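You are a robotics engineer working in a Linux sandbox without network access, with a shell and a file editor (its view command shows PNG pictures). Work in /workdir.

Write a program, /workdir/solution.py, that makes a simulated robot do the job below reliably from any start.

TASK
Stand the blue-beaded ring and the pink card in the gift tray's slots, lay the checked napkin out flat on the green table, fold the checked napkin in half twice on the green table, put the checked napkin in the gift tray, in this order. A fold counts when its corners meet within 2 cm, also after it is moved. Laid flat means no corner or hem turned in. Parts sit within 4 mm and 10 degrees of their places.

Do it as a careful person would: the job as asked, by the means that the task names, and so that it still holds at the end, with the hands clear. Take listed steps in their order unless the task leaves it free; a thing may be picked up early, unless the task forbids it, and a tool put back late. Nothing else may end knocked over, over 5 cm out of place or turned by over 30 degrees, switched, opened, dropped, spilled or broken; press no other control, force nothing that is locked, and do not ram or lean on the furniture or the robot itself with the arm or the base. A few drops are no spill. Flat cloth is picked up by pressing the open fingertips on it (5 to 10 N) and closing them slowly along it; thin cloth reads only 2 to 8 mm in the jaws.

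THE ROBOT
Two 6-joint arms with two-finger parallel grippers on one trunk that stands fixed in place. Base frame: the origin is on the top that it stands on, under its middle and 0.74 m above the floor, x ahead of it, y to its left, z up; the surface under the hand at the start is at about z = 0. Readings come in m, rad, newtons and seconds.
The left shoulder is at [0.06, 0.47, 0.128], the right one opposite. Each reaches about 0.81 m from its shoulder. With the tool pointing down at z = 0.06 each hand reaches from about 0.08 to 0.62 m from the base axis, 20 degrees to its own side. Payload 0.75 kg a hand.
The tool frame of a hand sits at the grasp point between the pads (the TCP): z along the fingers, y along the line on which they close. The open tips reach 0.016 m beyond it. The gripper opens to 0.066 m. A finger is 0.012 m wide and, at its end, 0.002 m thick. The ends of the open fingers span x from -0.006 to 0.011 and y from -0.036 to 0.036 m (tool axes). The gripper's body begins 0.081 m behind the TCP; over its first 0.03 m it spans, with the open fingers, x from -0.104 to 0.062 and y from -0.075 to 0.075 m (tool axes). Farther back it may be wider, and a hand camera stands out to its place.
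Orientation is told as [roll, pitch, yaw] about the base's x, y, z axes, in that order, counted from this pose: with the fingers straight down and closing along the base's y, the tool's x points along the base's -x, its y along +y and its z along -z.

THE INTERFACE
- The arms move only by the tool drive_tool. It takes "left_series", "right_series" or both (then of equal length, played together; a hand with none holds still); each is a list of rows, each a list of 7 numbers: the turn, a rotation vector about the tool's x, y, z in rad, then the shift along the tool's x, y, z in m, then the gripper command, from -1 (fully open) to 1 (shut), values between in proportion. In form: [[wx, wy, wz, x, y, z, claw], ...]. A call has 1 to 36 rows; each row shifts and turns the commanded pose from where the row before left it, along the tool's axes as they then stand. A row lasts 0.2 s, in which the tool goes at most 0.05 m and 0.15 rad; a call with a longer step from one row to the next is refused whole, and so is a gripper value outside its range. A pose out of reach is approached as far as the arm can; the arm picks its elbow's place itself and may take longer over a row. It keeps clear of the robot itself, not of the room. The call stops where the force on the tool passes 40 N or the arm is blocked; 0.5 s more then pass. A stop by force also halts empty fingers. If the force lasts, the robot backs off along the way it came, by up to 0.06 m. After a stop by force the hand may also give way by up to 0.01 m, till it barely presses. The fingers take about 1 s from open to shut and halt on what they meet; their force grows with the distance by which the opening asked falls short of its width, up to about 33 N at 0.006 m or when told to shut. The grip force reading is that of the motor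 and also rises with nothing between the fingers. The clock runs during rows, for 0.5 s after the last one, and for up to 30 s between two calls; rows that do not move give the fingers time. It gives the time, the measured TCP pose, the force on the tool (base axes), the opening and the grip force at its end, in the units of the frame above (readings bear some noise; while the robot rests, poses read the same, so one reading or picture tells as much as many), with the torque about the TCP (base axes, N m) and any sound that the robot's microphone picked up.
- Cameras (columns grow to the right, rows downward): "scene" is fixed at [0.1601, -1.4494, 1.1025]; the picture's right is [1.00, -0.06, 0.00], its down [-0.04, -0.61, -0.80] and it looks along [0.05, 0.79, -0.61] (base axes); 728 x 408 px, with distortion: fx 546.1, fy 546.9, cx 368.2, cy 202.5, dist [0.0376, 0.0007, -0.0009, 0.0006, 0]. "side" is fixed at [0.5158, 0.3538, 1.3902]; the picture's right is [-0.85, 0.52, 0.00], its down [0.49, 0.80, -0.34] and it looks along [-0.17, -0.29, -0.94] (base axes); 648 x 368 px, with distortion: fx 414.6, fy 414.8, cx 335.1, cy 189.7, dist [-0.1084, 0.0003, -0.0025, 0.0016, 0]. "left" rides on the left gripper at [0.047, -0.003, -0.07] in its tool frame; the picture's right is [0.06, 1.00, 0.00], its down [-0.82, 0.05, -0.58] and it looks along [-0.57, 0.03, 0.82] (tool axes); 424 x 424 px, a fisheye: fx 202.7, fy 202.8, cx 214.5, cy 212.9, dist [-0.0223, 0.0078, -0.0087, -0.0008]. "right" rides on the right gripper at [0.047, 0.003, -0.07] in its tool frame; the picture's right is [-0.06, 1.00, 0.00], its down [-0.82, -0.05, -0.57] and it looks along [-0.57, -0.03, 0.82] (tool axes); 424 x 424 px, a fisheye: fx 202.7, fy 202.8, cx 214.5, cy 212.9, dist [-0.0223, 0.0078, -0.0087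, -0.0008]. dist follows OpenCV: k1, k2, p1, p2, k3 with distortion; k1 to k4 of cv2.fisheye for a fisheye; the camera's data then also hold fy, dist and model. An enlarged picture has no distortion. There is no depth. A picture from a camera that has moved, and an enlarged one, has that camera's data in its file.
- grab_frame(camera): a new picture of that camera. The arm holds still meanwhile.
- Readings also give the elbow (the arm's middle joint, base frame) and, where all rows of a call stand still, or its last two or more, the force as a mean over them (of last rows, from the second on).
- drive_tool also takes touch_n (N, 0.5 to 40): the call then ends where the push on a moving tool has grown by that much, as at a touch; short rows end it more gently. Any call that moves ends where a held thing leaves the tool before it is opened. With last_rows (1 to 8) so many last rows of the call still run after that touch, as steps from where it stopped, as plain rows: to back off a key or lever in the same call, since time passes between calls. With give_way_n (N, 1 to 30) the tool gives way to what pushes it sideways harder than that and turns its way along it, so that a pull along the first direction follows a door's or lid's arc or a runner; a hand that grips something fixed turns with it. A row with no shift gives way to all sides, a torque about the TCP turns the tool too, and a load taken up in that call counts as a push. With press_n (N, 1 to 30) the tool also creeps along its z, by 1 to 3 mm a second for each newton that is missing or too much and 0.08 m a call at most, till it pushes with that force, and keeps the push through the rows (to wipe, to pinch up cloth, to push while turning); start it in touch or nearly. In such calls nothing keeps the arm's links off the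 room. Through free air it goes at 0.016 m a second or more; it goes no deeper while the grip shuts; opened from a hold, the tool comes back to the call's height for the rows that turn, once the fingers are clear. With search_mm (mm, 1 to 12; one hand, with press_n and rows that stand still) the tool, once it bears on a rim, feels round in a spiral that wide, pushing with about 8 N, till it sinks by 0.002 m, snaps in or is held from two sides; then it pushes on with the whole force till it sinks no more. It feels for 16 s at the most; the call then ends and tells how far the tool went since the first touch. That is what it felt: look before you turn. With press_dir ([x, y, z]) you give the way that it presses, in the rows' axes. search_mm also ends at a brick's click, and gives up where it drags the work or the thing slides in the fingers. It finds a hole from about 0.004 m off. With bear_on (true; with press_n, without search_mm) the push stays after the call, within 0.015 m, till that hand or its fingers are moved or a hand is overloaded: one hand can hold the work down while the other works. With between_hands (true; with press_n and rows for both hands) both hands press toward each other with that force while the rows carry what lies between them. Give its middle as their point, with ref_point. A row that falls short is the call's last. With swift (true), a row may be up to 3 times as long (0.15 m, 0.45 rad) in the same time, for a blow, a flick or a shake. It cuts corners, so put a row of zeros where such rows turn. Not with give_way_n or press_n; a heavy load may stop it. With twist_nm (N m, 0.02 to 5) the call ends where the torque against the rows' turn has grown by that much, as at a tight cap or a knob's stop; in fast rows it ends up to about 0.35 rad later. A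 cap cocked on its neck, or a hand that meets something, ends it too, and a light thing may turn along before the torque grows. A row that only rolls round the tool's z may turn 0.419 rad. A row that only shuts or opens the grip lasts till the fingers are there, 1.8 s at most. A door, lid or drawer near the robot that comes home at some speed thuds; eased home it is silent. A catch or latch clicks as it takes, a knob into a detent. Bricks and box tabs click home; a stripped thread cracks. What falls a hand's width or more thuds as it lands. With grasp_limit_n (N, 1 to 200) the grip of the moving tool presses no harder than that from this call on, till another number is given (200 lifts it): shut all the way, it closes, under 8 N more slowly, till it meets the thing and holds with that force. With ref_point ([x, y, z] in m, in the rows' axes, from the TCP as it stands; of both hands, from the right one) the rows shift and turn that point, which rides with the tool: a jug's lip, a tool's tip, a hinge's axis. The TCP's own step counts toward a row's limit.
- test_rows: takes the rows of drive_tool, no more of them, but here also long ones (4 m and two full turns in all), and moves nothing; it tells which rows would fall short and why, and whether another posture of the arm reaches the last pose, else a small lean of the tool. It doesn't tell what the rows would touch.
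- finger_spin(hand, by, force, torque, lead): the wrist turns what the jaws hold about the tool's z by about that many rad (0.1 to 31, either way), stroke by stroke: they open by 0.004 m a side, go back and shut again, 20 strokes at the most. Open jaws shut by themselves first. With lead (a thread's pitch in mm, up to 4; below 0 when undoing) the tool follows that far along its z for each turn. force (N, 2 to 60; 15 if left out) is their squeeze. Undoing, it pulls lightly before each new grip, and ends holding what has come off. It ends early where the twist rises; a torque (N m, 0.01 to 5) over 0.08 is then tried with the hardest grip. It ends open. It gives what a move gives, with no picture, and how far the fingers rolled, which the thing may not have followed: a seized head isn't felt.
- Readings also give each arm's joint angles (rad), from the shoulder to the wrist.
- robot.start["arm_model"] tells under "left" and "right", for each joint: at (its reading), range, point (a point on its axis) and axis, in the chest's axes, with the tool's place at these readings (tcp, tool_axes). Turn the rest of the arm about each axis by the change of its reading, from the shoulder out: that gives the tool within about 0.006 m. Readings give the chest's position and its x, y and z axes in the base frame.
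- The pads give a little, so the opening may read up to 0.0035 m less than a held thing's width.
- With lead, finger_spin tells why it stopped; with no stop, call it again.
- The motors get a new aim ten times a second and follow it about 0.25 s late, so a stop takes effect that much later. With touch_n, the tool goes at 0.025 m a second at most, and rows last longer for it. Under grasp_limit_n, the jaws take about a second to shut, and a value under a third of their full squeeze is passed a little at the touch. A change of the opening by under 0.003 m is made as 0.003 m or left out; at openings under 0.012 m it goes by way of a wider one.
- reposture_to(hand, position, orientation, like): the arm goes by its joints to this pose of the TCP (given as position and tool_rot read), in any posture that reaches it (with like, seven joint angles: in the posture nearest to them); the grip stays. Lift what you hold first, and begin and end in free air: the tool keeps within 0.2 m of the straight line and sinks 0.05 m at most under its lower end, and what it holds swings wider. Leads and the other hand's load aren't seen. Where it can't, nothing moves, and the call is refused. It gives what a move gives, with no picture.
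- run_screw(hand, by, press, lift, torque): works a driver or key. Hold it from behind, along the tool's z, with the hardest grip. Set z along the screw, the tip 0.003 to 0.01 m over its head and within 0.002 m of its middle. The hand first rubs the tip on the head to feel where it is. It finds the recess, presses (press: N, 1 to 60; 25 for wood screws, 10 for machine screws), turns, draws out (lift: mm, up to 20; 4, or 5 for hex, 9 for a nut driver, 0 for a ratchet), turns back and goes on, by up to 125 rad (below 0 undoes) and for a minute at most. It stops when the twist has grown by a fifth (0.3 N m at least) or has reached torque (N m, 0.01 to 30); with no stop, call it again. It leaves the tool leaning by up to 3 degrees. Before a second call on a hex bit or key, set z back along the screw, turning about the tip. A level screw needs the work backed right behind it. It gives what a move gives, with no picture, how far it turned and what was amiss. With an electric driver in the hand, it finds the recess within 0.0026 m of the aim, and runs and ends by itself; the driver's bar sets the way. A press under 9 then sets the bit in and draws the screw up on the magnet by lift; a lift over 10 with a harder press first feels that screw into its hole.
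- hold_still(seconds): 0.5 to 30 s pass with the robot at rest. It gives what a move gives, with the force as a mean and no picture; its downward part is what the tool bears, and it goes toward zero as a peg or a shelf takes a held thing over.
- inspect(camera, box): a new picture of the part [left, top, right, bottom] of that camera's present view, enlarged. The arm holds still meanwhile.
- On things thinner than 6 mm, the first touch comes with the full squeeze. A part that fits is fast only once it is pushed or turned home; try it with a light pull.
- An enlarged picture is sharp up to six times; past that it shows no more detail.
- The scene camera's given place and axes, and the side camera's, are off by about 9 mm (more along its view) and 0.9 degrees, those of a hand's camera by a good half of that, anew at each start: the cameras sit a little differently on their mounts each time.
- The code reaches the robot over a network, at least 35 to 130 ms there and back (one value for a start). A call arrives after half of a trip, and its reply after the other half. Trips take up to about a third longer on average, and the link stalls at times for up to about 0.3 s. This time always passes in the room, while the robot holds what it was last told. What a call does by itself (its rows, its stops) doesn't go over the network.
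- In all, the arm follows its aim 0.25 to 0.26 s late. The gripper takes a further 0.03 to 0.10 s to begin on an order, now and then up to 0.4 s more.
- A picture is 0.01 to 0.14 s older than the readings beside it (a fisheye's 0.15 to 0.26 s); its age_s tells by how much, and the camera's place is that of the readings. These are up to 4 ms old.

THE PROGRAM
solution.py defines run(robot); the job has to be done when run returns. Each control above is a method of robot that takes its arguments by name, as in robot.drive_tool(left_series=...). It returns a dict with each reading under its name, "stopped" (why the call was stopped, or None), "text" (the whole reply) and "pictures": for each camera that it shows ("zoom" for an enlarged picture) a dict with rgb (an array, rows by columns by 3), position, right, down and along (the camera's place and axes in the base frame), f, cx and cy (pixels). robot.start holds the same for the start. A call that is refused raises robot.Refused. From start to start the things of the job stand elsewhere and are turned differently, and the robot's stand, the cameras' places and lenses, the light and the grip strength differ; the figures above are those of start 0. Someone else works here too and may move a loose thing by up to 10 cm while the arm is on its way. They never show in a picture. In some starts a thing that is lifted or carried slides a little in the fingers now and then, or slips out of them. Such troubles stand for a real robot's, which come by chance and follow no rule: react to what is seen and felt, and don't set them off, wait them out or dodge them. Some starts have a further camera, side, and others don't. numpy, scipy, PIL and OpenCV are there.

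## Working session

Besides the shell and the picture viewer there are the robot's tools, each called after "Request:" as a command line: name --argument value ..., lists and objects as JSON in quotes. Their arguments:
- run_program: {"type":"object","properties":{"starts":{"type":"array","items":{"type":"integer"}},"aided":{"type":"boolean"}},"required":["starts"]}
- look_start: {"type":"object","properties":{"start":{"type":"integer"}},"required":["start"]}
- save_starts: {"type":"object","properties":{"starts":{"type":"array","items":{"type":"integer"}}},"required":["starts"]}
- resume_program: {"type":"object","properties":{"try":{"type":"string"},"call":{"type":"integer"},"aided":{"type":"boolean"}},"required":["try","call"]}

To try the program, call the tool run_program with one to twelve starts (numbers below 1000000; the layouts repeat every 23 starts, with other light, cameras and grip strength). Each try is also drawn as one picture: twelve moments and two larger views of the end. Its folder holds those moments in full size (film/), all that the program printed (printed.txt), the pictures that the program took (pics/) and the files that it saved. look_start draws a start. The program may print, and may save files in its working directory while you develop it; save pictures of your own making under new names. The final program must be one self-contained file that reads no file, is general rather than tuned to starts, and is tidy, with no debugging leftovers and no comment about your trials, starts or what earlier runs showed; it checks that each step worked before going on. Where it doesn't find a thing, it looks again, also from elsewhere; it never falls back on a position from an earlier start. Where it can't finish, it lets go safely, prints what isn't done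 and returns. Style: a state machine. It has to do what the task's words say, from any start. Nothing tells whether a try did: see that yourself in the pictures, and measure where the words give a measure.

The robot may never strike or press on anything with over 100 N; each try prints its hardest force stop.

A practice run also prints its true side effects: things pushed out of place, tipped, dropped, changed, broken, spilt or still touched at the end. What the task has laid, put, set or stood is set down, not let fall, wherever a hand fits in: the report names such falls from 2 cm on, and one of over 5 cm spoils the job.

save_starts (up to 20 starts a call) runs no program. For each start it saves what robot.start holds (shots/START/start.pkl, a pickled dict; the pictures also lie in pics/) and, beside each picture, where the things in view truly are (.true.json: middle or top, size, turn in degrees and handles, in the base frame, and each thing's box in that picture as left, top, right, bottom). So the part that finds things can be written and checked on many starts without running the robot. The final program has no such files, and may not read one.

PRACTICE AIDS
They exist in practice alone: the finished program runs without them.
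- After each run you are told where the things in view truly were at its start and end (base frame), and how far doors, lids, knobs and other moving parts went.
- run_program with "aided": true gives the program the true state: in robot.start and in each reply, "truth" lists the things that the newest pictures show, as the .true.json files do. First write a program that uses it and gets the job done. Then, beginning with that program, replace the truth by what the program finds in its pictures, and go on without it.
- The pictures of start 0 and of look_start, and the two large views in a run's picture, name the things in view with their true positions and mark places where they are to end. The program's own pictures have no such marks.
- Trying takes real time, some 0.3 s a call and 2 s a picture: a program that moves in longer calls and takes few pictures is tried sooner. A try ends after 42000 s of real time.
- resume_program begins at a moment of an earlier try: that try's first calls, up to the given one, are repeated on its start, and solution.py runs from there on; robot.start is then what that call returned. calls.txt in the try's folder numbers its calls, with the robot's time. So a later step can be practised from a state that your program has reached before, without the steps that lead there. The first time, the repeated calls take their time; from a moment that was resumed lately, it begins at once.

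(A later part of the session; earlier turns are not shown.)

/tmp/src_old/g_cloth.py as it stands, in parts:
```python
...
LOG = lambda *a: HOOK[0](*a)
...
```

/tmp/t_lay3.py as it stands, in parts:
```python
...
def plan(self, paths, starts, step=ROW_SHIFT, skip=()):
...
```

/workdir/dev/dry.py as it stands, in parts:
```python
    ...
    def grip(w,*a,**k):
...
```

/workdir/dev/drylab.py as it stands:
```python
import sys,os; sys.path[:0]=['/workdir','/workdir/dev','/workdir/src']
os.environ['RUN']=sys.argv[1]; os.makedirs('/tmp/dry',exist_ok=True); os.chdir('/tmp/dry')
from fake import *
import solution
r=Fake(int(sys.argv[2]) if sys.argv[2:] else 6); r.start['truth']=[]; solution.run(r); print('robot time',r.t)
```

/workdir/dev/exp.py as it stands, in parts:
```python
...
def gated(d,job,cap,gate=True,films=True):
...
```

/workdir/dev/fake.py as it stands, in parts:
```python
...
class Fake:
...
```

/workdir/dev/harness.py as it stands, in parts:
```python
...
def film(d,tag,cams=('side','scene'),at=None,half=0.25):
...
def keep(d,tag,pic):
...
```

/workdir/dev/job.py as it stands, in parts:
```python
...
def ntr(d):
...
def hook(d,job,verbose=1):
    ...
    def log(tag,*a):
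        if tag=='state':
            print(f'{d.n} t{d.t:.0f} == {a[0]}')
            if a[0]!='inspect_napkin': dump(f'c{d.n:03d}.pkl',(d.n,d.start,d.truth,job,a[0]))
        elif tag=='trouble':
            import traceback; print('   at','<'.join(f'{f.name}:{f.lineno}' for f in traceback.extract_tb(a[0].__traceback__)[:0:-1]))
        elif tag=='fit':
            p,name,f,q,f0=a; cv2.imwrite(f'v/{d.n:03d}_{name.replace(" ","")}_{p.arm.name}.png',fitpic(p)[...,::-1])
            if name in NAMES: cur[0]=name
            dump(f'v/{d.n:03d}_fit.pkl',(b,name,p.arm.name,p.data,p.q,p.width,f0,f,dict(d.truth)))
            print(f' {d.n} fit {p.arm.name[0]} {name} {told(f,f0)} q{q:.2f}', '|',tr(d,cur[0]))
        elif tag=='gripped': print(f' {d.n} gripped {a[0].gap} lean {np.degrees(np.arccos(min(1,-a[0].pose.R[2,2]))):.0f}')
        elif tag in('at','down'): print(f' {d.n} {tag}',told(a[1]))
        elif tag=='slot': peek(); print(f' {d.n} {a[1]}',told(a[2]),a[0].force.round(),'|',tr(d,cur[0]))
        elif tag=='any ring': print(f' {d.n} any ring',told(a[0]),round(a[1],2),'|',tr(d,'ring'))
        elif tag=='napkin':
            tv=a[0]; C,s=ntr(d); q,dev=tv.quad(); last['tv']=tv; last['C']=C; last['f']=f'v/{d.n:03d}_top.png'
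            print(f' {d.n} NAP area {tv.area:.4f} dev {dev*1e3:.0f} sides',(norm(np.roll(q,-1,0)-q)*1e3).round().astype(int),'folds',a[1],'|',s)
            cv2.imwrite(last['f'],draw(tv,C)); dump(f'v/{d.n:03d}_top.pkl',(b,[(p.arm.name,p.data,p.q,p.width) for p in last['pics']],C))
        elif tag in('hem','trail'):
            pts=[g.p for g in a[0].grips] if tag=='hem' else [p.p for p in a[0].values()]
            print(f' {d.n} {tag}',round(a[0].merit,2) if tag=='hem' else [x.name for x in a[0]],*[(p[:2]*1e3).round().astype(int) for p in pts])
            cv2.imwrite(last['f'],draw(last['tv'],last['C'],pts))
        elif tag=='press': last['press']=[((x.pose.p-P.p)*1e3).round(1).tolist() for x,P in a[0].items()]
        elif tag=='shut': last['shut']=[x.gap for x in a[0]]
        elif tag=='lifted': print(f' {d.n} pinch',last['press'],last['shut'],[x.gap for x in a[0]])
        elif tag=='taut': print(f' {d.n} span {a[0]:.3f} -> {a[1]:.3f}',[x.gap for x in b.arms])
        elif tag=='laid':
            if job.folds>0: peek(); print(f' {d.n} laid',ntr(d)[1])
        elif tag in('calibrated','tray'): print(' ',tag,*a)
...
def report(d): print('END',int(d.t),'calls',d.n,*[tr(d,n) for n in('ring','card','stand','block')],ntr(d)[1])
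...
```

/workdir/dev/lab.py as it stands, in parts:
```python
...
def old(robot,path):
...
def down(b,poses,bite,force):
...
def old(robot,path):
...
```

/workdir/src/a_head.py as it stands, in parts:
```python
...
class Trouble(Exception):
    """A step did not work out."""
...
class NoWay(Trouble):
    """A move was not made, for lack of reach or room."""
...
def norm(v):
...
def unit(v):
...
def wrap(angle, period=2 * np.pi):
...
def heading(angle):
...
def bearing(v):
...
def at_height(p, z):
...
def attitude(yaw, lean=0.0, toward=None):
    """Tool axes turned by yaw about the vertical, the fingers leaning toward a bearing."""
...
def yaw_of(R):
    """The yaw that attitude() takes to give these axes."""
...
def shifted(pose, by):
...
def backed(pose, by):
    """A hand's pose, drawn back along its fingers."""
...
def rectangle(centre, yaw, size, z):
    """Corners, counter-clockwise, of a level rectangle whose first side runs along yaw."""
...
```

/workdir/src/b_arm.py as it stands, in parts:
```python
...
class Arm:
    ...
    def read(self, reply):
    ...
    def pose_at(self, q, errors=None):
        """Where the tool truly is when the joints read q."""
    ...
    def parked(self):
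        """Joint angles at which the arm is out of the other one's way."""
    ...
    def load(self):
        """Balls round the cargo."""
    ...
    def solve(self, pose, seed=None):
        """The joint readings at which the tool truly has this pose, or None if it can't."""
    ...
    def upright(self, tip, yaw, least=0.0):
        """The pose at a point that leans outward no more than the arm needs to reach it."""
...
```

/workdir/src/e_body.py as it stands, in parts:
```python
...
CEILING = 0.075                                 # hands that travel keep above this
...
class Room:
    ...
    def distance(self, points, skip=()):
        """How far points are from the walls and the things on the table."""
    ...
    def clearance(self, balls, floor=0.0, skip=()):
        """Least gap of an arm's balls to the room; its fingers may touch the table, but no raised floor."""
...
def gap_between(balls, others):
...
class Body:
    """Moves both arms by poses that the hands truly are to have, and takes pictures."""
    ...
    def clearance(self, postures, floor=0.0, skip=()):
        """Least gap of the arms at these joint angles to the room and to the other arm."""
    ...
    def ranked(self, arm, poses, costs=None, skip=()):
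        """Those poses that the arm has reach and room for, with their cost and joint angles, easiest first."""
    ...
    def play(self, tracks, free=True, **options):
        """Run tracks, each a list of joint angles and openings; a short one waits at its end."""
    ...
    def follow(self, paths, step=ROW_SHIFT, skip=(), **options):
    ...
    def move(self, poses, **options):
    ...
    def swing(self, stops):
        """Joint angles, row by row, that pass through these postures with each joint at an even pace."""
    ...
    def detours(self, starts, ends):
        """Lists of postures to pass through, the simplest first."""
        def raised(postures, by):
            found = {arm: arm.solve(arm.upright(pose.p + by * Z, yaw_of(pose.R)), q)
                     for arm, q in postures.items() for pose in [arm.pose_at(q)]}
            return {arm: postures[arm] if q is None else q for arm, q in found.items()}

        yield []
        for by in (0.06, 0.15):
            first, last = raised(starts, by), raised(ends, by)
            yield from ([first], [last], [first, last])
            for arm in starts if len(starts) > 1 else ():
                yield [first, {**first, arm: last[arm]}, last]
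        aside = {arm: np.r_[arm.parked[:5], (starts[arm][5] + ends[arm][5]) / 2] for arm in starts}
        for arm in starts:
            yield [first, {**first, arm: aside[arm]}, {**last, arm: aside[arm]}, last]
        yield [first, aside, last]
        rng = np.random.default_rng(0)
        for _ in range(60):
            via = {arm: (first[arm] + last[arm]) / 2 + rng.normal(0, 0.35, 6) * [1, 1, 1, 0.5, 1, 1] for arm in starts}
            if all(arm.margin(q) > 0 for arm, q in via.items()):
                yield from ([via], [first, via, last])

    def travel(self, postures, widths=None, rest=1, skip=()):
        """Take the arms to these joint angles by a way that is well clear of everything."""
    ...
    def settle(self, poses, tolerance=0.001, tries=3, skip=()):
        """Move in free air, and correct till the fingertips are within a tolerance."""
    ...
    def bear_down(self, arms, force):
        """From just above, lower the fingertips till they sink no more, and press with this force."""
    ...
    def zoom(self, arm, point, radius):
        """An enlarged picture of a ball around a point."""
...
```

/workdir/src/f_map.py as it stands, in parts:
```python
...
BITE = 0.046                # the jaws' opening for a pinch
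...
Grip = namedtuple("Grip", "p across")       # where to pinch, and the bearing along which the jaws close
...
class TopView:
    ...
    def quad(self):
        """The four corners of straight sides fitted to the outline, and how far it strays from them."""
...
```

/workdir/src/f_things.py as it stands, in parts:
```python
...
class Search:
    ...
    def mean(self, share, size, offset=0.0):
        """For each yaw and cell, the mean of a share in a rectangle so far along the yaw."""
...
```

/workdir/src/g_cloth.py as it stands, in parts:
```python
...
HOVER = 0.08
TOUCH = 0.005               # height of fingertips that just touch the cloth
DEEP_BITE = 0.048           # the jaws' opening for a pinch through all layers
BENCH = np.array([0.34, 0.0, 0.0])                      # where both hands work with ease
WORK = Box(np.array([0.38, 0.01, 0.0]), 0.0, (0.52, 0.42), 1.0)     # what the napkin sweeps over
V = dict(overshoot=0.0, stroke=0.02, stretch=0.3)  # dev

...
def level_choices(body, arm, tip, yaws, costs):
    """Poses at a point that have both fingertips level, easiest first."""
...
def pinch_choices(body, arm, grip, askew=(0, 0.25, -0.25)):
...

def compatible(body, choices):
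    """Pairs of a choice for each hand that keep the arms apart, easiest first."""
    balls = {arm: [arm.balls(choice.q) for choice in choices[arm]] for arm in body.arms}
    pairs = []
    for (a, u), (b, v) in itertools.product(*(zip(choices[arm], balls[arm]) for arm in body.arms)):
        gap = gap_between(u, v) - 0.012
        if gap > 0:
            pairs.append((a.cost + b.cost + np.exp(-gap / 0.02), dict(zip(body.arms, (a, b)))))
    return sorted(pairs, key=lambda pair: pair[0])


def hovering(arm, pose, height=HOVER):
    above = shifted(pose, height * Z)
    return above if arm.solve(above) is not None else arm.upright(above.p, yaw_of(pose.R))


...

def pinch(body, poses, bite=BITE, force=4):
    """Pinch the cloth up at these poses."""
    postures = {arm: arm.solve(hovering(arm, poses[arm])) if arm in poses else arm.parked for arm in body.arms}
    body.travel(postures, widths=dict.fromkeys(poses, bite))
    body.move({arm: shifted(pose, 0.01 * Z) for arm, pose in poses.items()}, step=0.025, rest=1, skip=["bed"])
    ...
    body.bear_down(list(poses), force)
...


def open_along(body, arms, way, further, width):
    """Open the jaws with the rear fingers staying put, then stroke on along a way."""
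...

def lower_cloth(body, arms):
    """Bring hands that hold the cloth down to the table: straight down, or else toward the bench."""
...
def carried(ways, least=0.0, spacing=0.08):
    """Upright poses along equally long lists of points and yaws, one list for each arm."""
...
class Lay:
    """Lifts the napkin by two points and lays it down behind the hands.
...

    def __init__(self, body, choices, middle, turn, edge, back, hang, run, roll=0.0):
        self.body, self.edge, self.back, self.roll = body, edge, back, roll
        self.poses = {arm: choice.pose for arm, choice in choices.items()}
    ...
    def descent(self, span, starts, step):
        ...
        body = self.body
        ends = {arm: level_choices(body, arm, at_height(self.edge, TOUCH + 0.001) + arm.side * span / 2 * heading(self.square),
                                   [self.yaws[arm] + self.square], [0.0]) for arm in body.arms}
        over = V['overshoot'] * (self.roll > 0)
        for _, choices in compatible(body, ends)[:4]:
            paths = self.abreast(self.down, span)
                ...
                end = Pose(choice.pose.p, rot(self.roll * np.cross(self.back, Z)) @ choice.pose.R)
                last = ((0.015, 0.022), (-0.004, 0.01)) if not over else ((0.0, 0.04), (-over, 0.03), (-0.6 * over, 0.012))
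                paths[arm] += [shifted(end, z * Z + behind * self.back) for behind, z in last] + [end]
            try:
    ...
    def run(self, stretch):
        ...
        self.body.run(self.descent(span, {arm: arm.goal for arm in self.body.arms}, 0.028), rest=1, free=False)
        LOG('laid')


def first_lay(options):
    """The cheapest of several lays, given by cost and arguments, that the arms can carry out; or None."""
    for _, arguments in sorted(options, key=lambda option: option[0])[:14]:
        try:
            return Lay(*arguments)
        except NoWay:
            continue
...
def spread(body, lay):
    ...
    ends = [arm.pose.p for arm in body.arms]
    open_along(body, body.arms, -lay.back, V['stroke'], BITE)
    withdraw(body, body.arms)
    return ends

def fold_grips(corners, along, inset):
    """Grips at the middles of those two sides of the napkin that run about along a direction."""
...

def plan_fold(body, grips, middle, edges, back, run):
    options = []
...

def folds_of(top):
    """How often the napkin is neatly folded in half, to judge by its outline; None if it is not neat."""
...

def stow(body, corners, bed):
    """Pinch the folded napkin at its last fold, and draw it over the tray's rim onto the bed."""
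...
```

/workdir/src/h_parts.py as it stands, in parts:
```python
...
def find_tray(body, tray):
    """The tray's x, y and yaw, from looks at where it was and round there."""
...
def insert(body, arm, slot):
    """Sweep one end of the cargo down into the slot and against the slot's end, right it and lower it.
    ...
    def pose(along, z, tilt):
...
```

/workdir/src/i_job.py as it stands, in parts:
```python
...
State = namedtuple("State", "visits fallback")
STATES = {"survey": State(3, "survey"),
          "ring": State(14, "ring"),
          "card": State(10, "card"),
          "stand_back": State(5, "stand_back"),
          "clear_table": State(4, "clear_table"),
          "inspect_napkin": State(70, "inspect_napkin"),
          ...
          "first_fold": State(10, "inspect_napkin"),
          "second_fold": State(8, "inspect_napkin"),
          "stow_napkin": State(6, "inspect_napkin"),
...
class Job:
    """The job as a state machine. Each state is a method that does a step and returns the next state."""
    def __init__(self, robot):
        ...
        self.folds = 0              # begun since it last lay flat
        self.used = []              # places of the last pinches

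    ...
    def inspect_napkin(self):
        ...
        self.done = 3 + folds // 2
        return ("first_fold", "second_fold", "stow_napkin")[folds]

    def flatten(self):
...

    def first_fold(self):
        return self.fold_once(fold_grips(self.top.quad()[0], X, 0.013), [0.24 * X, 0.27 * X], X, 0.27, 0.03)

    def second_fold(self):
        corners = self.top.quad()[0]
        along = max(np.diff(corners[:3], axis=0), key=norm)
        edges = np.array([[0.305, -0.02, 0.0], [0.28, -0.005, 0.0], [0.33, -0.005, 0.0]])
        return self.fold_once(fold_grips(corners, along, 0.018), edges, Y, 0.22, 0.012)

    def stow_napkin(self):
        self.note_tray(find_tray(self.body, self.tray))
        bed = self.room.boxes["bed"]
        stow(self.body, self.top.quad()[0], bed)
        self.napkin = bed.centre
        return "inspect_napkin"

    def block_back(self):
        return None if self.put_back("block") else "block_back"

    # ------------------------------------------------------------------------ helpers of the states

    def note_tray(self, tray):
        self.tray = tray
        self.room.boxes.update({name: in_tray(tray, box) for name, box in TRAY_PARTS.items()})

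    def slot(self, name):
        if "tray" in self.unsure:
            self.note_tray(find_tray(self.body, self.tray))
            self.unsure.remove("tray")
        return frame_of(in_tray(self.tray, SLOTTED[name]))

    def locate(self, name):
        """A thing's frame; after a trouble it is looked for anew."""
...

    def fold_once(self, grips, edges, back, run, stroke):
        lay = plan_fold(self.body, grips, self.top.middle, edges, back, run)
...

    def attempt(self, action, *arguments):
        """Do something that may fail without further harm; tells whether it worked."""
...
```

View /workdir/pics/m.png

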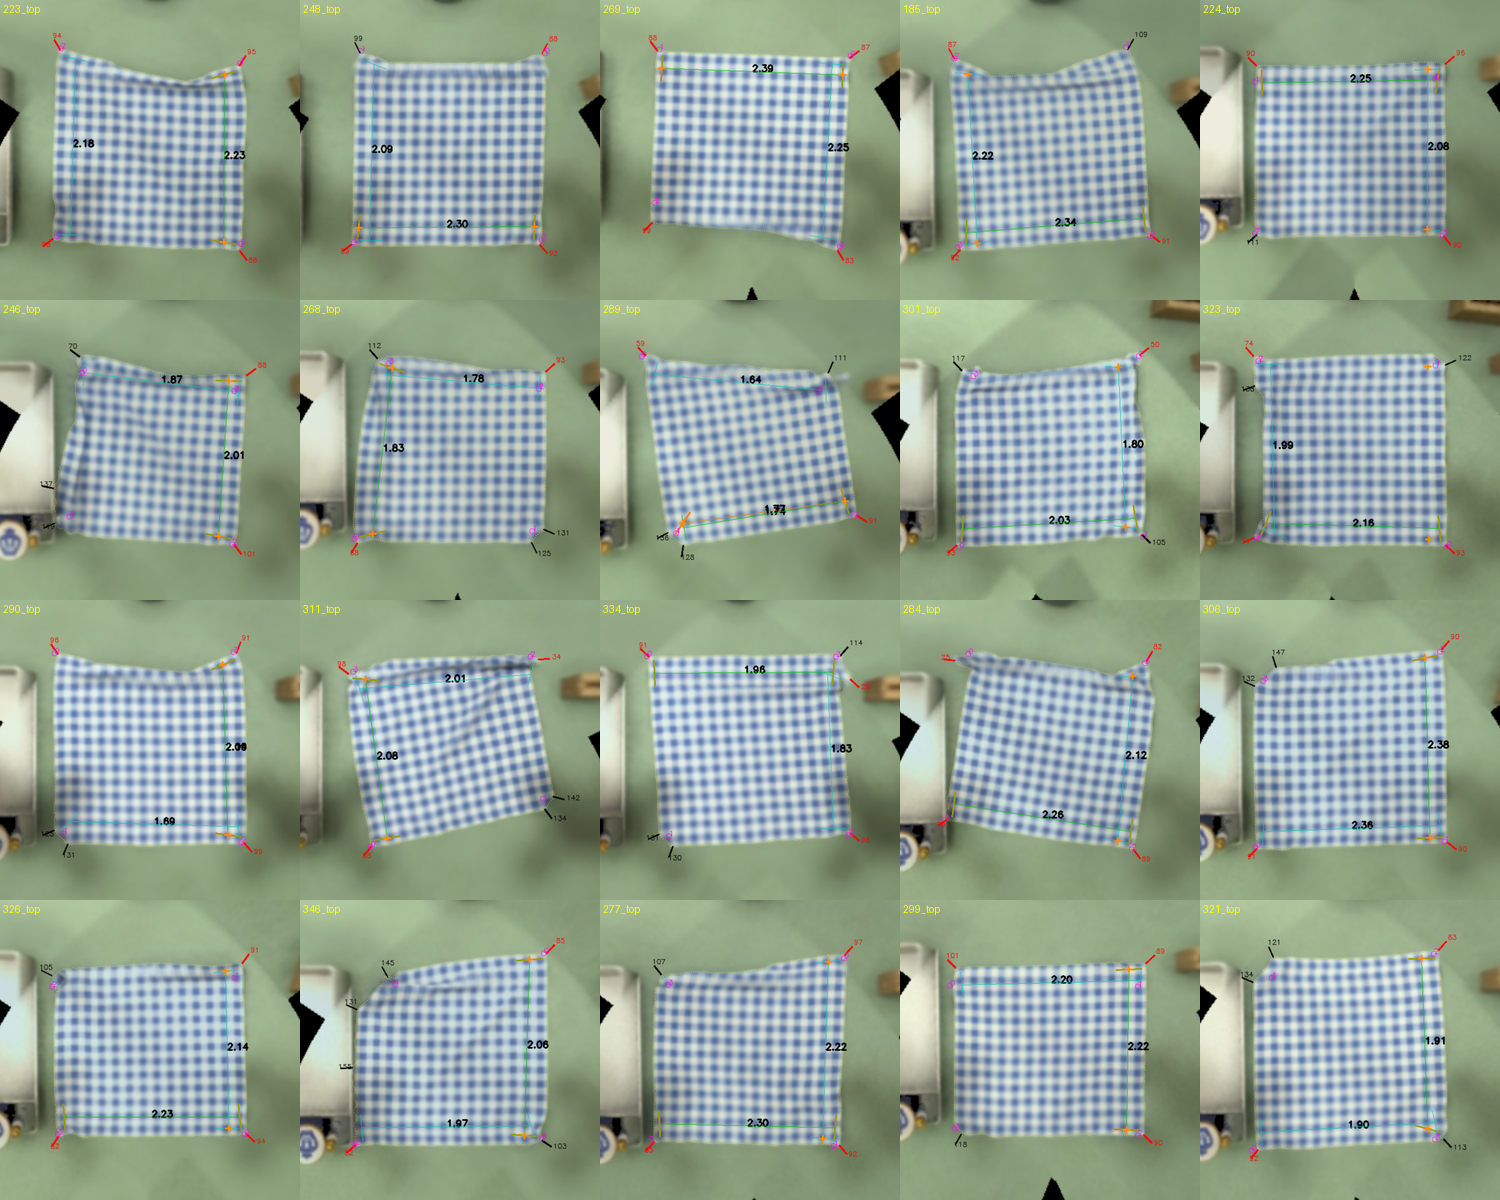

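```bash
cd /workdir && python - <<'E'
import re
p='src/g_cloth.py'; s=open(p).read()

s=s[:s.index('def compatible')]+'''def compatible(body, choices):
    """A choice for each of one or two hands, such that the arms keep apart; with their cost, easiest first."""
    balls = {arm: [arm.balls(choice.q) for choice in choices[arm]] for arm in choices}
    sets = []
    for picks in itertools.product(*(zip(choices[arm], balls[arm]) for arm in choices)):
        chosen, hulls = zip(*picks)
        gap = gap_between(*hulls) - 0.012 if len(hulls) > 1 else 1.0
        if gap > 0:
            sets.append((sum(choice.cost for choice in chosen) + np.exp(-gap / 0.02), dict(zip(choices, chosen))))
    return sorted(sets, key=lambda option: option[0])


'''+s[s.index('def hovering'):]

s=s[:s.index('def pinch(body')]+'''def approach(body, poses, bite):
    """Take the hands to above these poses, any other hand out of the way."""
    postures = {arm: arm.solve(hovering(arm, poses[arm])) if arm in poses else arm.parked for arm in body.arms}
    body.travel(postures, widths=dict.fromkeys(poses, bite))


def press(body, poses, force):
    """Lower the open fingertips onto the cloth at these poses."""
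    body.move({arm: shifted(pose, 0.01 * Z) for arm, pose in poses.items()}, step=0.025, rest=1, skip=["bed"])
    body.move(poses, step=0.008, rest=1, free=False, skip=["bed"])
    body.bear_down(list(poses), force)
    LOG('press', poses)


def lift(body, arms, by=0.018):
    """Raise the shut jaws a little, and make sure that they hold the cloth."""
    for arm in arms:
        arm.push = np.zeros(3)
    body.move({arm: shifted(arm.aim, by * Z) for arm in arms}, step=0.004, free=False, skip=["bed"])
    LOG('lifted', arms)
    if not all(map(holds_cloth, arms)):
        raise Trouble("a pinch came up empty")


def pinch(body, poses, bite=BITE):
    """Pinch the cloth up at these poses."""
    approach(body, poses, bite)
    press(body, poses, 4)
    body.grip(dict.fromkeys(poses, 0.0), pace=0.006)
    LOG('shut', poses)
    lift(body, list(poses))


def work_jaws(body, ways, width):
    """Open or shut the jaws, slowly; of each hand only the finger that lies toward its way moves."""
    count = max(1, int(max(abs(width - arm.width) for arm in ways) / 0.007))
    widths = {arm: np.linspace(arm.width, width, count + 1)[1:] for arm in ways}
    paths = {arm: [shifted(arm.aim, way * (w - arm.width) / 2) for w in widths[arm]] for arm, way in ways.items()}
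    plans = body.plan(paths, {arm: arm.goal for arm in ways}, skip=["bed"])
    body.play({arm: list(zip(plans[arm], widths[arm])) for arm in ways}, free=False)


def withdraw(body, arms, width=None):
    """Raise the hands off the cloth: straight up, or else back along their fingers."""
    for arm in arms:
        arm.push = np.zeros(3)
    for clear in (hovering, lambda arm, pose: backed(pose, HOVER), lambda arm, pose: arm.upright(pose.p + HOVER * Z, yaw_of(pose.R), 0.4)):
        try:
            return body.follow({arm: [shifted(arm.aim, 0.015 * Z), clear(arm, shifted(arm.aim, 0.005 * Z))] for arm in arms},
                               step=0.025, skip=["bed"], widths=width and dict.fromkeys(arms, width))
        except NoWay:
            continue
    raise NoWay("the hands can't be raised")


def release(body, arms):
    body.grip(dict.fromkeys(arms, DEEP_BITE), pace=0.008)
    withdraw(body, arms)


def lean_of(pose):
    """The lean that attitude() takes to give a pose with level fingertips."""
    return np.arctan2(pose.R[:, 2] @ heading(yaw_of(pose.R)), -pose.R[2, 2])


def slide(body, grips, goal, turn, height=TOUCH, widen=0.0):
    """Press the open fingertips on the cloth, and slide it along the table till their middle is at a goal.

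    On the way the hands turn round their middle, and move apart by a share of their distance."""
    middle = np.mean([grip.p for grip in grips.values()], axis=0)

    def tip(arm, t):
        return at_height(middle + t * (goal - middle) + (1 + t * widen) * rot(t * turn * Z) @ (grips[arm].p - middle), height)

    for _, firsts in compatible(body, {arm: pinch_choices(body, arm, grip)[:12] for arm, grip in grips.items()})[:16]:
        yaws = {arm: yaw_of(first.pose.R) for arm, first in firsts.items()}
        for _, lasts in compatible(body, {arm: level_choices(body, arm, tip(arm, 1), [yaws[arm] + turn], [0.0]) for arm in grips})[:2]:
            paths = {arm: [Pose(tip(arm, t), attitude(yaws[arm] + t * turn, (1 - t) * lean_of(firsts[arm].pose) + t * lean_of(last.pose)))
                           for t in np.linspace(0, 1, 7)] for arm, last in lasts.items()}
            try:
                body.plan(paths, {arm: first.q for arm, first in firsts.items()}, skip=["arms"] * (len(grips) == 1))
            except NoWay:
                continue
            starts = {arm: path[0] for arm, path in paths.items()}
            approach(body, starts, DEEP_BITE if len(grips) > 1 else OPEN)
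            press(body, starts, 4)
            body.follow({arm: [shifted(pose, (arm.aim.p[2] - height) * Z) for pose in path[1:]] for arm, path in paths.items()},
                        step=0.012, free=False)
            LOG('slid')
            return withdraw(body, list(grips))
    raise NoWay("the hands can't slide the napkin there")


'''+s[s.index('def lower_cloth'):]

s=s.replace("def __init__(self, body, choices, middle, turn, edge, back, hang, run, roll=0.0):\n        self.body, self.edge, self.back, self.roll = body, edge, back, roll",
"def __init__(self, body, choices, middle, turn, edge, back, hang, run, roll=0.0):\n        self.body, self.edge, self.back, self.roll = body, edge, back, roll")
s=s.replace("at_height(self.edge, TOUCH + 0.001) + arm.side","self.edge + (TOUCH + 0.001) * Z + arm.side")
s=s.replace("""        over = V['overshoot'] * (self.roll > 0)
""","").replace("""                last = ((0.015, 0.022), (-0.004, 0.01)) if not over else ((0.0, 0.04), (-over, 0.03), (-0.6 * over, 0.012))
                paths[arm] += [shifted(end, z * Z + behind * self.back) for behind, z in last] + [end]""",
"""                paths[arm] += [shifted(end, z * Z + behind * self.back) for behind, z in ((0.015, 0.022), (-0.004, 0.01), (0, 0))]""")
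s=s.replace("""    open_along(body, body.arms, -lay.back, V['stroke'], BITE)
    withdraw(body, body.arms)
    return ends""","""    lay.let_go(BITE, 0.02)
    return ends""")
s=s.replace("""        LOG('laid')
""","""        LOG('laid')

    def let_go(self, width, stroke):
        \"\"\"Open the jaws with the rear fingers staying put, and stroke the pinched cloth over forward.\"\"\"
        body = self.body
        work_jaws(body, dict.fromkeys(body.arms, -self.back), width)
        body.move({arm: shifted(arm.aim, -stroke * self.back) for arm in body.arms}, step=0.008, free=False)
        withdraw(body, body.arms)
""")
s=s[:s.index('def plan_fold')]+'''def lay_fold(body, lay, stroke):
    """Lift the pinched napkin so that it hangs in halves, and lay it down so."""
    lay.run(stretch=False)
    body.settle({arm: shifted(arm.aim, 0.003 * Z) for arm in body.arms}, 0.0015, 1)
    lay.let_go(0.03, stroke)


def fold_first(body, corners):
    """Fold the flat napkin by the middles of two sides; its open edge comes to face away from the robot."""
    options, grips = [], fold_grips(corners, X, 0.013)
    for ends in (grips, grips[::-1]):
        turn = wrap(np.pi / 2 - bearing(ends[0].p - ends[1].p), np.pi)
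        pairs = compatible(body, {arm: pinch_choices(body, arm, grip, [0])[:14] for arm, grip in zip(body.arms, ends)})
        options += [(cost + 5 * x, (body, choices, corners.mean(0), turn, x * X, X, 0.146, 0.27))
                    for cost, choices in pairs[:3] for x in (0.24, 0.27)]
    lay = first_lay(options)
    if lay is None:
        raise NoWay("the napkin can't be folded where it lies")
    pinch(body, lay.poses, DEEP_BITE)
    lay_fold(body, lay, 0.03)


def fold_second(body, edge, spine):
    """Fold the halved napkin by the middles of its open edge, on the left, and of its spine.

    A pinch from above takes only the upper layer of an open edge. So the right hand first pushes both
    layers up into a ridge, and the left hand clasps that. The last fold comes to face the robot."""
    left, right, inward = body.left, body.right, unit(spine - edge)
    clasp, ridge, far = (Pose(at_height(point + inset * inward, z), attitude(bearing(inward), lean)) for point, inset, z, lean in (
        (edge, 0.014, V['clasp_z'], 0.72), (edge, 0.06, TOUCH + 0.002, -0.55), (spine, -0.014, TOUCH + 0.002, -0.3)))
    choices = {arm: body.ranked(arm, [pose]) for arm, pose in ((left, clasp), (right, far))}
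    if not all(choices.values()):
        raise NoWay("the napkin can't be folded where it lies")
    lay = Lay(body, {arm: found[0] for arm, found in choices.items()}, (edge + spine) / 2, wrap(-np.pi / 2 - bearing(inward)),
              np.array([0.25, 0.0, 0.004]), X, 0.146, 0.22)
    ready = shifted(clasp, -0.04 * inward)
    approach(body, {left: ready, right: ridge}, 0.064)
    body.move({left: ready, right: shifted(ridge, 0.025 * Z)}, step=0.025, widths={left: V['clasp_w']}, rest=1)
    press(body, {right: ridge}, 12)
    body.grip({right: V['ridge']}, pace=0.006)
    LOG('cloth', 'ridge')
    body.move({left: clasp}, step=0.008, rest=1)
    body.grip({left: 0.0}, pace=0.01)
    LOG('cloth', 'clasped')
    right.push = np.zeros(3)
    body.follow({right: [shifted(ridge, 0.025 * Z), shifted(far, 0.025 * Z)]}, step=0.02, widths={right: DEEP_BITE})
    press(body, {right: far}, 4)
    body.grip({right: 0.0}, pace=0.006)
    LOG('shut', [right])
    lift(body, body.arms, 0.014)
    LOG('cloth', 'both')
    lay_fold(body, lay, V['stroke2'])


'''+s[s.index('def folds_of'):]
s=s[:s.index('def stow')]+'''def stow(body, fold, out, bed):
    """Take the folded napkin by the middle of its last fold, which faces out, and draw it over the tray's rim.

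    One finger keeps all layers pinned while the other one pushes the fold up against it, and later lets it down."""
    arm, forward = body.right, heading(bed.yaw - np.pi / 2)
    inset, bite = V['stow_inset'], V['stow_bite']
    for choice in pinch_choices(body, arm, Grip(fold + (bite / 2 - inset) * out, bearing(out)), [0])[:6]:
        yaw = yaw_of(choice.pose.R)
        last, held = yaw + wrap(bearing(forward) - bearing(out)), fold - inset * out
        rest = Pose(at_height(bed.centre + (0.085 - inset) * forward, 0.018), attitude(last))
        way = [(at_height(held, 0.03), yaw), (at_height(held + 0.04 * out, 0.06), yaw)] + [
            (at_height(bed.centre + along * forward, z), last) for along, z in ((-0.08, 0.06), (-0.02, 0.05))]
        path = {arm: carried({arm: way})[arm] + [shifted(rest, 0.008 * Z), rest]}
        try:
            body.plan(path, {arm: choice.q}, 0.08, skip=["arms", "bed"])
        except NoWay:
            continue
        tilt = rot(V['stow_tilt'] * np.cross(Z, out))
        start = {arm: Pose(choice.pose.p + 0.003 * Z, tilt @ choice.pose.R)}
        approach(body, start, bite)
        press(body, start, 6)
        work_jaws(body, {arm: out}, 0.0)
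        LOG('shut', start)
        LOG('cloth', 'taken')
        lift(body, [arm])
        body.follow(path, step=0.02, free=False, skip=["bed"])
        LOG('cloth', 'drawn')
        body.bear_down([arm], 3)
        work_jaws(body, {arm: forward}, bite)
        return withdraw(body, [arm])
    raise NoWay("the folded napkin can't be brought to the tray from there")
'''
s=s.replace("V = dict(overshoot=0.0, stroke=0.02, stretch=0.3)  # dev","V = dict(stretch=0.3, clasp_z=0.012, clasp_w=0.05, ridge=0.032, stroke2=0.015, stow_inset=0.04, stow_bite=0.054, stow_tilt=0.08)  # dev")
open(p,'w').write(s)

p='src/i_job.py'; s=open(p).read()
s=s.replace('''          "second_fold": State(8''','''          "place_napkin": State(30, "inspect_napkin"),
          "second_fold": State(8''')
s=s.replace('''        self.used = []              # places''','''        self.facing = X             # the way that its open edge faces, or else its last fold
        self.used = []              # places''')
s=s.replace('''        return ("first_fold", "second_fold", "stow_napkin")[folds]
''','''        if folds == 0:
            return "first_fold"
        near, far = top.across(self.facing)
        self.facing, (centre, facing) = unit(near - far), self.station()
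        if norm((near + far)[:2] / 2 - centre[:2]) > 0.03 or self.facing @ facing < 0.985:
            return "place_napkin"
        return "second_fold" if folds == 1 else "stow_napkin"
''')
s=s[:s.index("    def first_fold")]+'''    def first_fold(self):
        self.folds = 0
        fold_first(self.body, self.top.quad()[0])
        self.folds, self.facing, self.napkin = 1, X, BENCH
        return "inspect_napkin"

    def place_napkin(self):
        """Slide the folded napkin round to where it is handy for its next step."""
        middle, (centre, facing) = np.mean(self.top.across(self.facing), axis=0), self.station()
        turn, along = np.clip(wrap(bearing(facing) - bearing(self.facing)), -1.7, 1.7), np.cross(Z, self.facing)
        if self.folds == 1:
            along *= np.sign(along @ (Y - X))
            grips = {arm: Grip(middle + 0.11 * arm.side * along, bearing(self.facing)) for arm in self.body.arms}
        else:
            grips = {self.right: Grip(middle, bearing(along))}
        slide(self.body, grips, centre, turn, TOUCH + 0.003 * self.folds)
        self.facing, self.napkin = rot(turn * Z) @ self.facing, centre
        return "inspect_napkin"

    def second_fold(self):
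        fold_second(self.body, *self.top.across(self.facing))
        self.folds, self.facing = 2, -X
        return "inspect_napkin"

    def stow_napkin(self):
        self.note_tray(find_tray(self.body, self.tray))
        bed = self.room.boxes["bed"]
        stow(self.body, self.top.across(self.facing)[0], self.facing, bed)
        self.napkin = bed.centre
        return "inspect_napkin"

'''+s[s.index("    def block_back"):]
s=s[:s.index("    def fold_once")]+'''    def station(self):
        """Where the folded napkin is to lie for its next step, and the way that it is to face."""
        bed = self.room.boxes["bed"]
        toward = heading(bed.yaw - np.pi / 2)
        return (BENCH - 0.01 * X, Y) if self.folds == 1 else (bed.centre - 0.3 * toward, toward)

'''+s[s.index("    def attempt"):]
open(p,'w').write(s)

p='src/f_map.py'; s=open(p).read()
s+='''
    def across(self, facing):
        """The middles of the side that about faces a way, and of the side opposite."""
        corners = self.quad()[0]
        middles = (corners + np.roll(corners, -1, 0)) / 2
        k = np.argmax(unit(middles - corners.mean(0)) @ facing)
        return middles[k], middles[k - 2]
'''
open(p,'w').write(s)
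E
cat > /tmp/t2.py <<'E'
import pickle,sys
sys.path[:0]=['/workdir/dev','/workdir/src']
from lab import *
n,start,T,b,q=pickle.load(open('/workdir/runs/012_start6/fold0.pkl','rb'))
print(b.room.boxes.keys(), b.room.boxes['gift tray'], b.greens.keys(), b.room.table, b.room.__dict__.keys())
E
python /tmp/t2.py
```

```text
dict_keys(['mast', 'blue-beaded ring', 'pink card', 'ring block', 'card stand', 'gift tray']) Box(centre=array([ 0.33 , -0.33 ,  0.016]), yaw=np.float64(-1.5707963267948966), size=[0.25, 0.3], top=0.031) dict_keys([<b_arm.Arm object at 0x7f6e2dcde7b0>, <b_arm.Arm object at 0x7f6e1349c550>]) [-0.0004  0.7401  0.6314  0.0858  0.6209] dict_keys(['table', 'boxes'])
```

```bash
cd /workdir && cat >> dev/lab.py <<'E'
def old_job(robot,path,folds,facing):
    d,b,q=old(robot,path); job=Job.__new__(Job); job.__dict__.update(body=b,room=b.room,left=b.left,right=b.right,visits=Counter(),done=3,unsure=set(),napkin=BENCH,top=None,folds=folds,facing=facing,used=[])
    job.note_tray(np.array([0.33,-0.33,0.0])); hook(d,job)
    if type(robot).__name__=='Fake': fake_tops(job)
    return d,b,job
class FakeTop(TopView):
    def __init__(s,c,yaw,size): s.c=rectangle(c,yaw,size,0.002); s.middle=s.c.mean(0); s.outline=s.c; s.area=np.prod(size)
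    def quad(s): return s.c,0.002
def fake_tops(job):
    HOOK[0]=lambda tag,*a: print(tag,*[x for x in a if isinstance(x,(str,Exception))]) if tag in('state','trouble') else None
    def see(b,near):
        if job.visits['stow_napkin']: return FakeTop(job.room.boxes['bed'].centre,0,(0.17,0.17))
        return FakeTop(near,bearing(job.facing),(0.17 if job.folds else 0.34,0.34 if job.folds<2 else 0.17))
    i_job.see_napkin=see; i_job.find_tray=lambda b,t:t
E
python - <<'E'
p='/workdir/dev/job.py'; s=open(p).read()
s=s.replace("""print(f' {d.n} pinch',last['press'],last['shut'],[x.gap for x in a[0]])""","""print(f' {d.n} pinch',last['press'],last.get('shut'),[x.gap for x in a[0]])
        elif tag in('cloth','slid'):
            if d.truth and (job.folds>0 or tag=='slid'):
                if tag=='cloth' and a[0] in('ridge',): keep(d,a[0],b.zoom(b.left,at_height(b.right.pose.p+0.05*Y,0.01),0.045))
                else: film(d,a[0] if a else tag,('scene',),at_height(np.mean([x.pose.p for x in b.arms if x.pose.p[2]<0.15],0),0.02),0.16)
                C=ntr(d)[0]; print(f' {d.n}',tag,*a,*['%s %.4f'%((x.pose.p*1e3).round().astype(int),x.gap) for x in b.arms if x.pose.p[2]<0.15],'|',*[(c*1e3).round().astype(int) for c in C])""")
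open(p,'w').write(s)
E
cat > solution.py <<'E'
import sys; sys.path.insert(0,'/workdir/dev')
from lab import *
@guarded
def run(robot):
    d,b,job=old_job(robot,'/workdir/runs/012_start6/fold0.pkl',1,X)
    if type(robot).__name__!='Fake': gated(d,job,6,gate=False)
    i_job.folds_of=lambda top: job.folds
    i_job.STATES['flatten']=State(0,'inspect_napkin'); job.finish=lambda:None
    for s in('second_fold','stow_napkin'): i_job.STATES[s]=State(1,None)
    job.run('inspect_napkin'); report(d)
E
python dev/drylab.py 58
```

```text
state inspect_napkin
state place_napkin
state inspect_napkin
state second_fold
second_fold: no free way for the arms
trouble no free way for the arms
END 15 calls 134 ring [127 292  38] y159 t0 card [236 428  38] y-68 t2 stand [237 429  13] y-68 t0 block [210 275  15] y-90 t0 open 0.50 top 16 pairs 7 8 [ 393 -173    3] [ 386 -174    1] [390 161   4] [390 168   1]
robot time 15.800000000000002
```

```bash
cd /workdir && cat > /tmp/t3.py <<'E'
import sys,os; sys.path[:0]=['/workdir','/workdir/dev','/workdir/src']
from lab import *
n,start,T,b,q=pickle.load(open('/workdir/runs/012_start6/fold0.pkl','rb'))
for a in b.arms: a.cargo=None; a.berth=0.008; a.width=0.064
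b.room.shoulders=[a.shoulder for a in b.arms]; L,R=b.arms; del b.room.boxes['gift tray']
edge=np.array([0.33,0.085,0]); spine=edge-0.17*Y; inward=-Y
clasp, ridge, far = (Pose(at_height(point + inset * inward, z), attitude(bearing(inward), lean)) for point, inset, z, lean in (
        (edge, 0.014, V['clasp_z'], 0.72), (edge, 0.06, TOUCH + 0.002, -0.55), (spine, -0.014, TOUCH + 0.002, -0.3)))
for o in (0,0.04,0.06):
  for hl,hr in((0,0),(0.04,0.05),(0.08,0.08)):
    s={L:L.solve(shifted(clasp,o*Y+hl*Z)),R:R.solve(shifted(ridge,hr*Z))}
    print(o,hl,hr,s[L],s[R],b.clearance(s),b.clearance(s,CEILING))
print(L.parked,R.parked)
E
python /tmp/t3.py
```

```text
0 0 0 [ 0.7604  0.3554  2.0026  1.1702  0.532  -1.7472] [0.9582 0.5679 1.5733 0.525  0.6003 2.1393] 0.018613639590676016 -0.06686003664903105
0 0.04 0.05 [ 0.7602  0.2673  1.9719  1.0102  0.5895 -1.5565] [0.9592 0.4873 1.5261 0.447  0.7122 2.2392] 0.012775478995532117 -0.023383336282597658
0 0.08 0.08 [ 0.76    0.1926  1.9237  0.8793  0.664  -1.3933] [0.9597 0.4481 1.4839 0.4101 0.7856 2.2905] 0.018497342929480014 0.013136148788218005
0.04 0 0 [ 0.6777  0.2929  2.1116  1.2126  0.5668 -1.8683] [0.9582 0.5679 1.5733 0.525  0.6003 2.1393] 0.02392710131063401 -0.06686003664903105
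0.04 0.04 0.05 [ 0.6774  0.1979  2.0799  1.0507  0.6234 -1.6709] [0.9592 0.4873 1.5261 0.447  0.7122 2.2392] 0.04886401843767649 -0.023353179361538523
0.04 0.08 0.08 [ 0.6772  0.1175  2.0305  0.9181  0.6978 -1.501 ] [0.9597 0.4481 1.4839 0.4101 0.7856 2.2905] 0.052697350389107146 0.013136148788218005
0.06 0 0 [ 0.6315  0.2643  2.1604  1.2228  0.5881 -1.922 ] [0.9582 0.5679 1.5733 0.525  0.6003 2.1393] 0.02394217406342329 -0.06686003664903105
0.06 0.04 0.05 [ 0.6313  0.1659  2.1282  1.0623  0.6452 -1.7233] [0.9592 0.4873 1.5261 0.447  0.7122 2.2392] 0.06394177001517445 -0.02333810085250841
0.06 0.08 0.08 [ 0.6311  0.0826  2.0781  0.9309  0.7203 -1.5519] [0.9597 0.4481 1.4839 0.4101 0.7856 2.2905] 0.07106380241282491 0.013136148788218005
[ 0.1092 -0.2462  1.7507  0.0199  1.6289 -0.383 ] [ 0.1209 -0.2527  1.7567 -0.0167  1.6268 -0.3832]
```

```bash
cd /workdir && cat > /tmp/t4.py <<'E'
import sys,os; sys.path[:0]=['/workdir','/workdir/dev','/workdir/src']
os.environ['RUN']='58'; os.chdir('/tmp/dry')
from fake import *
import solution
t0=Body.travel
def tr(self,postures,**k):
    try: t0(self,postures,**k)
    except NoWay:
        starts={a:a.goal for a in postures}; print(starts.values(),postures.values(),self.clearance(starts,CEILING),self.clearance(postures,CEILING))
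        for vias,_ in zip(self.detours(starts,postures),range(14)):
            rows=self.swing([starts,*vias,postures]); print(len(vias),' '.join('%.0f'%(1e3*self.clearance(r,CEILING)) for r in rows))
        raise
Body.travel=tr
r=Fake(6); r.start['truth']=[]; solution.run(r)
E
python /tmp/t4.py | cut -c1-300
```

```text
state inspect_napkin
state place_napkin
state inspect_napkin
state second_fold
dict_values([array([ 1.4172,  0.4542,  1.3953, -0.4429,  1.2432,  1.5606]), array([ 0.991 ,  0.8529,  0.6671, -0.2739,  1.4492, -2.1486])]) dict_values([array([ 0.6772,  0.1175,  2.0305,  0.9181,  0.6978, -1.501 ]), array([0.9597, 0.4481, 1.4839, 0.4101, 0.7856, 2.2905])]) 0.020211198282451298 0.013
0 16 13 10 7 5 3 1 -1 -2 -9 -17 -25 -32 -38 -43 -46 -47 -47 -45 -44 -42 -41 -40 -39 -37 -36 -33 -30 -26 -20 -12 -4 -1 1 3 4 6 7 9 11 13
1 19 4 -6 -11 -24 -35 -41 -37 -30 -30 -29 -27 -25 -23 -24 -29 -33 -36 -38 -40 -41 -42 -43 -45 -47 -49 -52 -54 -53 -48 -42 -34 -26 -16 -6 5 12 12 12 12 12 12 13 13
1 21 21 22 22 20 18 12 1 -9 -18 -26 -31 -33 -32 -29 -30 -33 -34 -38 -40 -43 -45 -46 -47 -48 -49 -50 -50 -50 -50 -50 -50 -50 -50 -49 -49 -48 -46 -45 -44 -39 -28 -21 -13 -1 14 19 13
2 19 4 -6 -11 -22 -31 -34 -30 -33 -34 -33 -31 -29 -26 -32 -37 -39 -41 -44 -50 -55 -59 -60 -60 -59 -58 -58 -58 -58 -57 -57 -56 -55 -54 -53 -52 -51 -50 -49 -48 -46 -45 -44 -39 -28 -21 -13 -1 14 19 13
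3 19 4 -6 -11 -15 -21 -27 -32 -35 -36 -36 -34 -31 -26 -20 -12 -2 -8 -18 -29 -38 -44 -41 -38 -44 -46 -42 -35 -27 -19 -26 -33 -39 -45 -49 -51 -50 -47 -46 -50 -52 -52 -51 -48 -44 -42 -43 -44 -45 -45 -45 -45 -45 -45 -45 -44 -39 -28 -21 -13 -1 14 19 13
3 19 4 -6 -11 -21 -29 -33 -30 -24 -17 -16 -13 -10 -11 -20 -29 -37 -44 -50 -53 -49 -44 -37 -31 -29 -32 -34 -37 -39 -41 -43 -45 -47 -49 -50 -52 -53 -54 -55 -55 -56 -56 -55 -58 -65 -71 -74 -73 -69 -63 -57 -49 -46 -46 -45 -44 -39 -28 -21 -13 -1 14 19 13
1 24 15 11 11 17 6 -6 -19 -29 -36 -36 -37 -39 -38 -37 -35 -32 -30 -28 -26 -29 -32 -34 -37 -39 -42 -45 -47 -49 -48 -45 -40 -33 -24 -15 -5 6 17 24 22 20 18 16 15 13
1 23 26 25 21 18 15 10 -1 -11 -20 -27 -31 -32 -31 -32 -37 -42 -46 -49 -52 -55 -56 -57 -57 -57 -56 -54 -53 -51 -49 -47 -45 -42 -40 -37 -34 -30 -26 -24 -27 -28 -25 -22 -17 -9 2 16 27 13
2 24 15 11 11 17 8 -2 -12 -21 -28 -32 -36 -40 -42 -44 -44 -43 -41 -40 -38 -36 -35 -36 -41 -46 -51 -55 -57 -58 -58 -55 -52 -48 -44 -40 -40 -40 -38 -35 -31 -26 -24 -24 -27 -28 -25 -22 -17 -9 2 16 27 13
3 24 15 11 11 17 9 2 -3 -8 -11 -13 -14 -14 -12 -10 -5 -1 4 1 -5 -11 -17 -27 -35 -42 -43 -38 -40 -39 -35 -28 -26 -23 -21 -22 -27 -32 -37 -41 -45 -48 -49 -50 -48 -47 -44 -42 -39 -36 -33 -30 -27 -24 -23 -22 -24 -27 -28 -25 -22 -17 -9 2 16 27 13
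3 24 15 11 11 17 11 -0 -11 -20 -28 -33 -32 -27 -20 -14 -13 -11 -8 -10 -18 -25 -32 -39 -45 -51 -54 -52 -48 -43 -39 -34 -30 -26 -27 -29 -30 -31 -32 -33 -34 -35 -35 -36 -38 -41 -43 -43 -41 -38 -39 -39 -37 -34 -31 -27 -24 -27 -28 -25 -22 -17 -9 2 16 27 13
4 24 15 11 11 17 9 9 25 34 41 58 72 72 72 72 72 72 72 72 72 72 72 73 73 73 73 73 73 73 73 73 73 73 73 73 73 73 73 73 73 73 73 73 73 73 73 73 74 74 74 74 74 74 74 74 74 74 74 74 74 74 74 74 74 74 74 74 67 32 -2 -24 -27 -28 -25 -22 -17 -9 2 16 27 13
4 24 15 11 11 17 25 31 38 46 57 69 74 74 74 74 74 74 74 74 74 74 74 74 74 74 74 74 74 74 74 74 74 75 75 75 75 75 75 75 75 75 76 76 76 76 76 76 76 76 76 76 76 76 76 76 46 15 -15 -36 -24 -27 -28 -25 -22 -17 -9 2 16 27 13
3 24 15 11 11 17 31 33 43 60 76 77 78 79 79 79 80 80 80 81 81 81 81 81 81 81 80 80 80 79 79 79 79 80 80 81 81 81 81 81 80 80 79 78 77 35 -10 -24 -27 -28 -25 -22 -17 -9 2 16 27 13
second_fold: no free way for the arms
trouble no free way for the arms
END 15 calls 134 ring [127 292  38] y159 t0 card [236 428  38] y-68 t2 stand [237 429  13] y-68 t0 block [210 275  15] y-90 t0 open 0.50 top 16 pairs 7 8 [ 393 -173    3] [ 386 -174    1] [390 161   4] [390 168   1]
```

```bash
cd /workdir && python - <<'E'
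p='src/e_body.py'; s=open(p).read()
s=s[:s.index("        def raised(postures, by):")]+'''        def raised(postures, by, apart):
            found = {arm: arm.solve(arm.upright(pose.p + by * Z + apart * arm.side * Y, yaw_of(pose.R)), q)
                     for arm, q in postures.items() for pose in [arm.pose_at(q)]}
            return {arm: postures[arm] if q is None else q for arm, q in found.items()}

        yield []
        lifts = [(raised(starts, *way), raised(ends, *way)) for way in ((0.06, 0), (0.06, 0.1), (0.15, 0))]
        for first, last in lifts:
            yield from ([first], [last], [first, last])
            for arm in starts if len(starts) > 1 else ():
                yield [first, {**first, arm: last[arm]}, last]
        aside = {arm: np.r_[arm.parked[:5], (starts[arm][5] + ends[arm][5]) / 2] for arm in starts}
        for (first, _), (_, last) in itertools.product(lifts[1:], repeat=2):
            for arm in starts:
                yield [first, {**first, arm: aside[arm]}, {**last, arm: aside[arm]}, last]
            yield [first, aside, last]
'''+s[s.index("        rng = np.random.default_rng(0)"):]
open(p,'w').write(s)
E
python dev/drylab.py 58
```

```text
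state inspect_napkin
state place_napkin
state inspect_napkin
state second_fold
state inspect_napkin
state place_napkin
state inspect_napkin
state stow_napkin
state inspect_napkin
state block_back
END 87 calls 167 ring [127 292  38] y159 t0 card [236 428  38] y-68 t2 stand [237 429  13] y-68 t0 block [210 275  15] y-90 t0 open 0.50 top 16 pairs 7 8 [ 393 -173    3] [ 386 -174    1] [390 161   4] [390 168   1]
robot time 87.60000000000001
```

Request:
resume_program --try "012_start6" --call 124 --aided true

```text
start 6: the program ran to its end; ended at 195 s after 3 calls; force stops 0; side effects: none; picture: runs/058_start6/film.png
truly, at the start (base frame, m): blue-beaded ring middle [0.127, 0.292, 0.038], turned 159.0 degrees; pink card middle [0.236, 0.428, 0.038], turned -68.0 degrees; checked napkin middle [0.408, 0.293, 0.024], its own corners [[0.302, 0.297, 0.009], [0.389, 0.221, 0.001], [0.391, 0.221, 0.019], [0.433, 0.418, 0.003]], 19% lying open; green table top [0.33, 0.005, 0.0], turned -90.0 degrees; gift tray top [0.305, -0.33, 0.005], turned -90.0 degrees; card stand middle [0.237, 0.429, 0.013], turned -68.0 degrees; ring block middle [0.21, 0.275, 0.015], turned -90.0 degrees; gift tray middle [0.33, -0.33, 0.016], turned -90.0 degrees
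truly, at the end (base frame, m): blue-beaded ring middle [0.127, 0.292, 0.038], turned 159.0 degrees; pink card middle [0.236, 0.428, 0.038], turned -68.0 degrees; checked napkin middle [0.312, -0.001, 0.002], its own corners [[0.39, 0.161, 0.004], [0.39, 0.168, 0.001], [0.386, -0.174, 0.001], [0.393, -0.173, 0.003]], 50% lying open; green table top [0.33, 0.005, 0.0], turned -90.0 degrees; gift tray top [0.305, -0.33, 0.005], turned -90.0 degrees; ring block middle [0.21, 0.275, 0.015], turned -90.0 degrees; gift tray middle [0.33, -0.33, 0.016], turned -90.0 degrees; card stand middle [0.237, 0.429, 0.013], turned -68.0 degrees
```

```bash
cd /workdir; cut -c1-220 runs/058_start6/out.txt; python mont.py 5 290 $(ls runs/058_start6/v/*.png)
```

```text
124 t193 == inspect_napkin
 127 NAP area 0.0593 dev 5 sides [345 170 345 172] folds (1, 1) | open 0.50 top 16 pairs 7 8 [ 393 -173    3] [ 386 -174    1] [390 161   4] [390 168   1]
127 t195 == place_napkin
FAIL AttributeError("Can't get local object 'run.<locals>.<lambda>'") dump:19<log:30<log:28<<lambda>:22<run:44<run:10
```

View /workdir/pics/m.png

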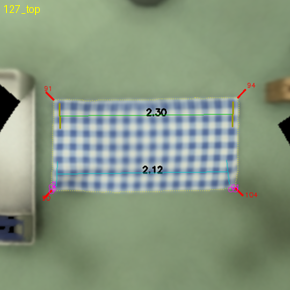

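```bash
cd /workdir && sed -i 's/job.finish=lambda:None/Job.finish=lambda s:None/' solution.py && python dev/drylab.py 59 | tail -1
```

```text
robot time 87.60000000000001
```

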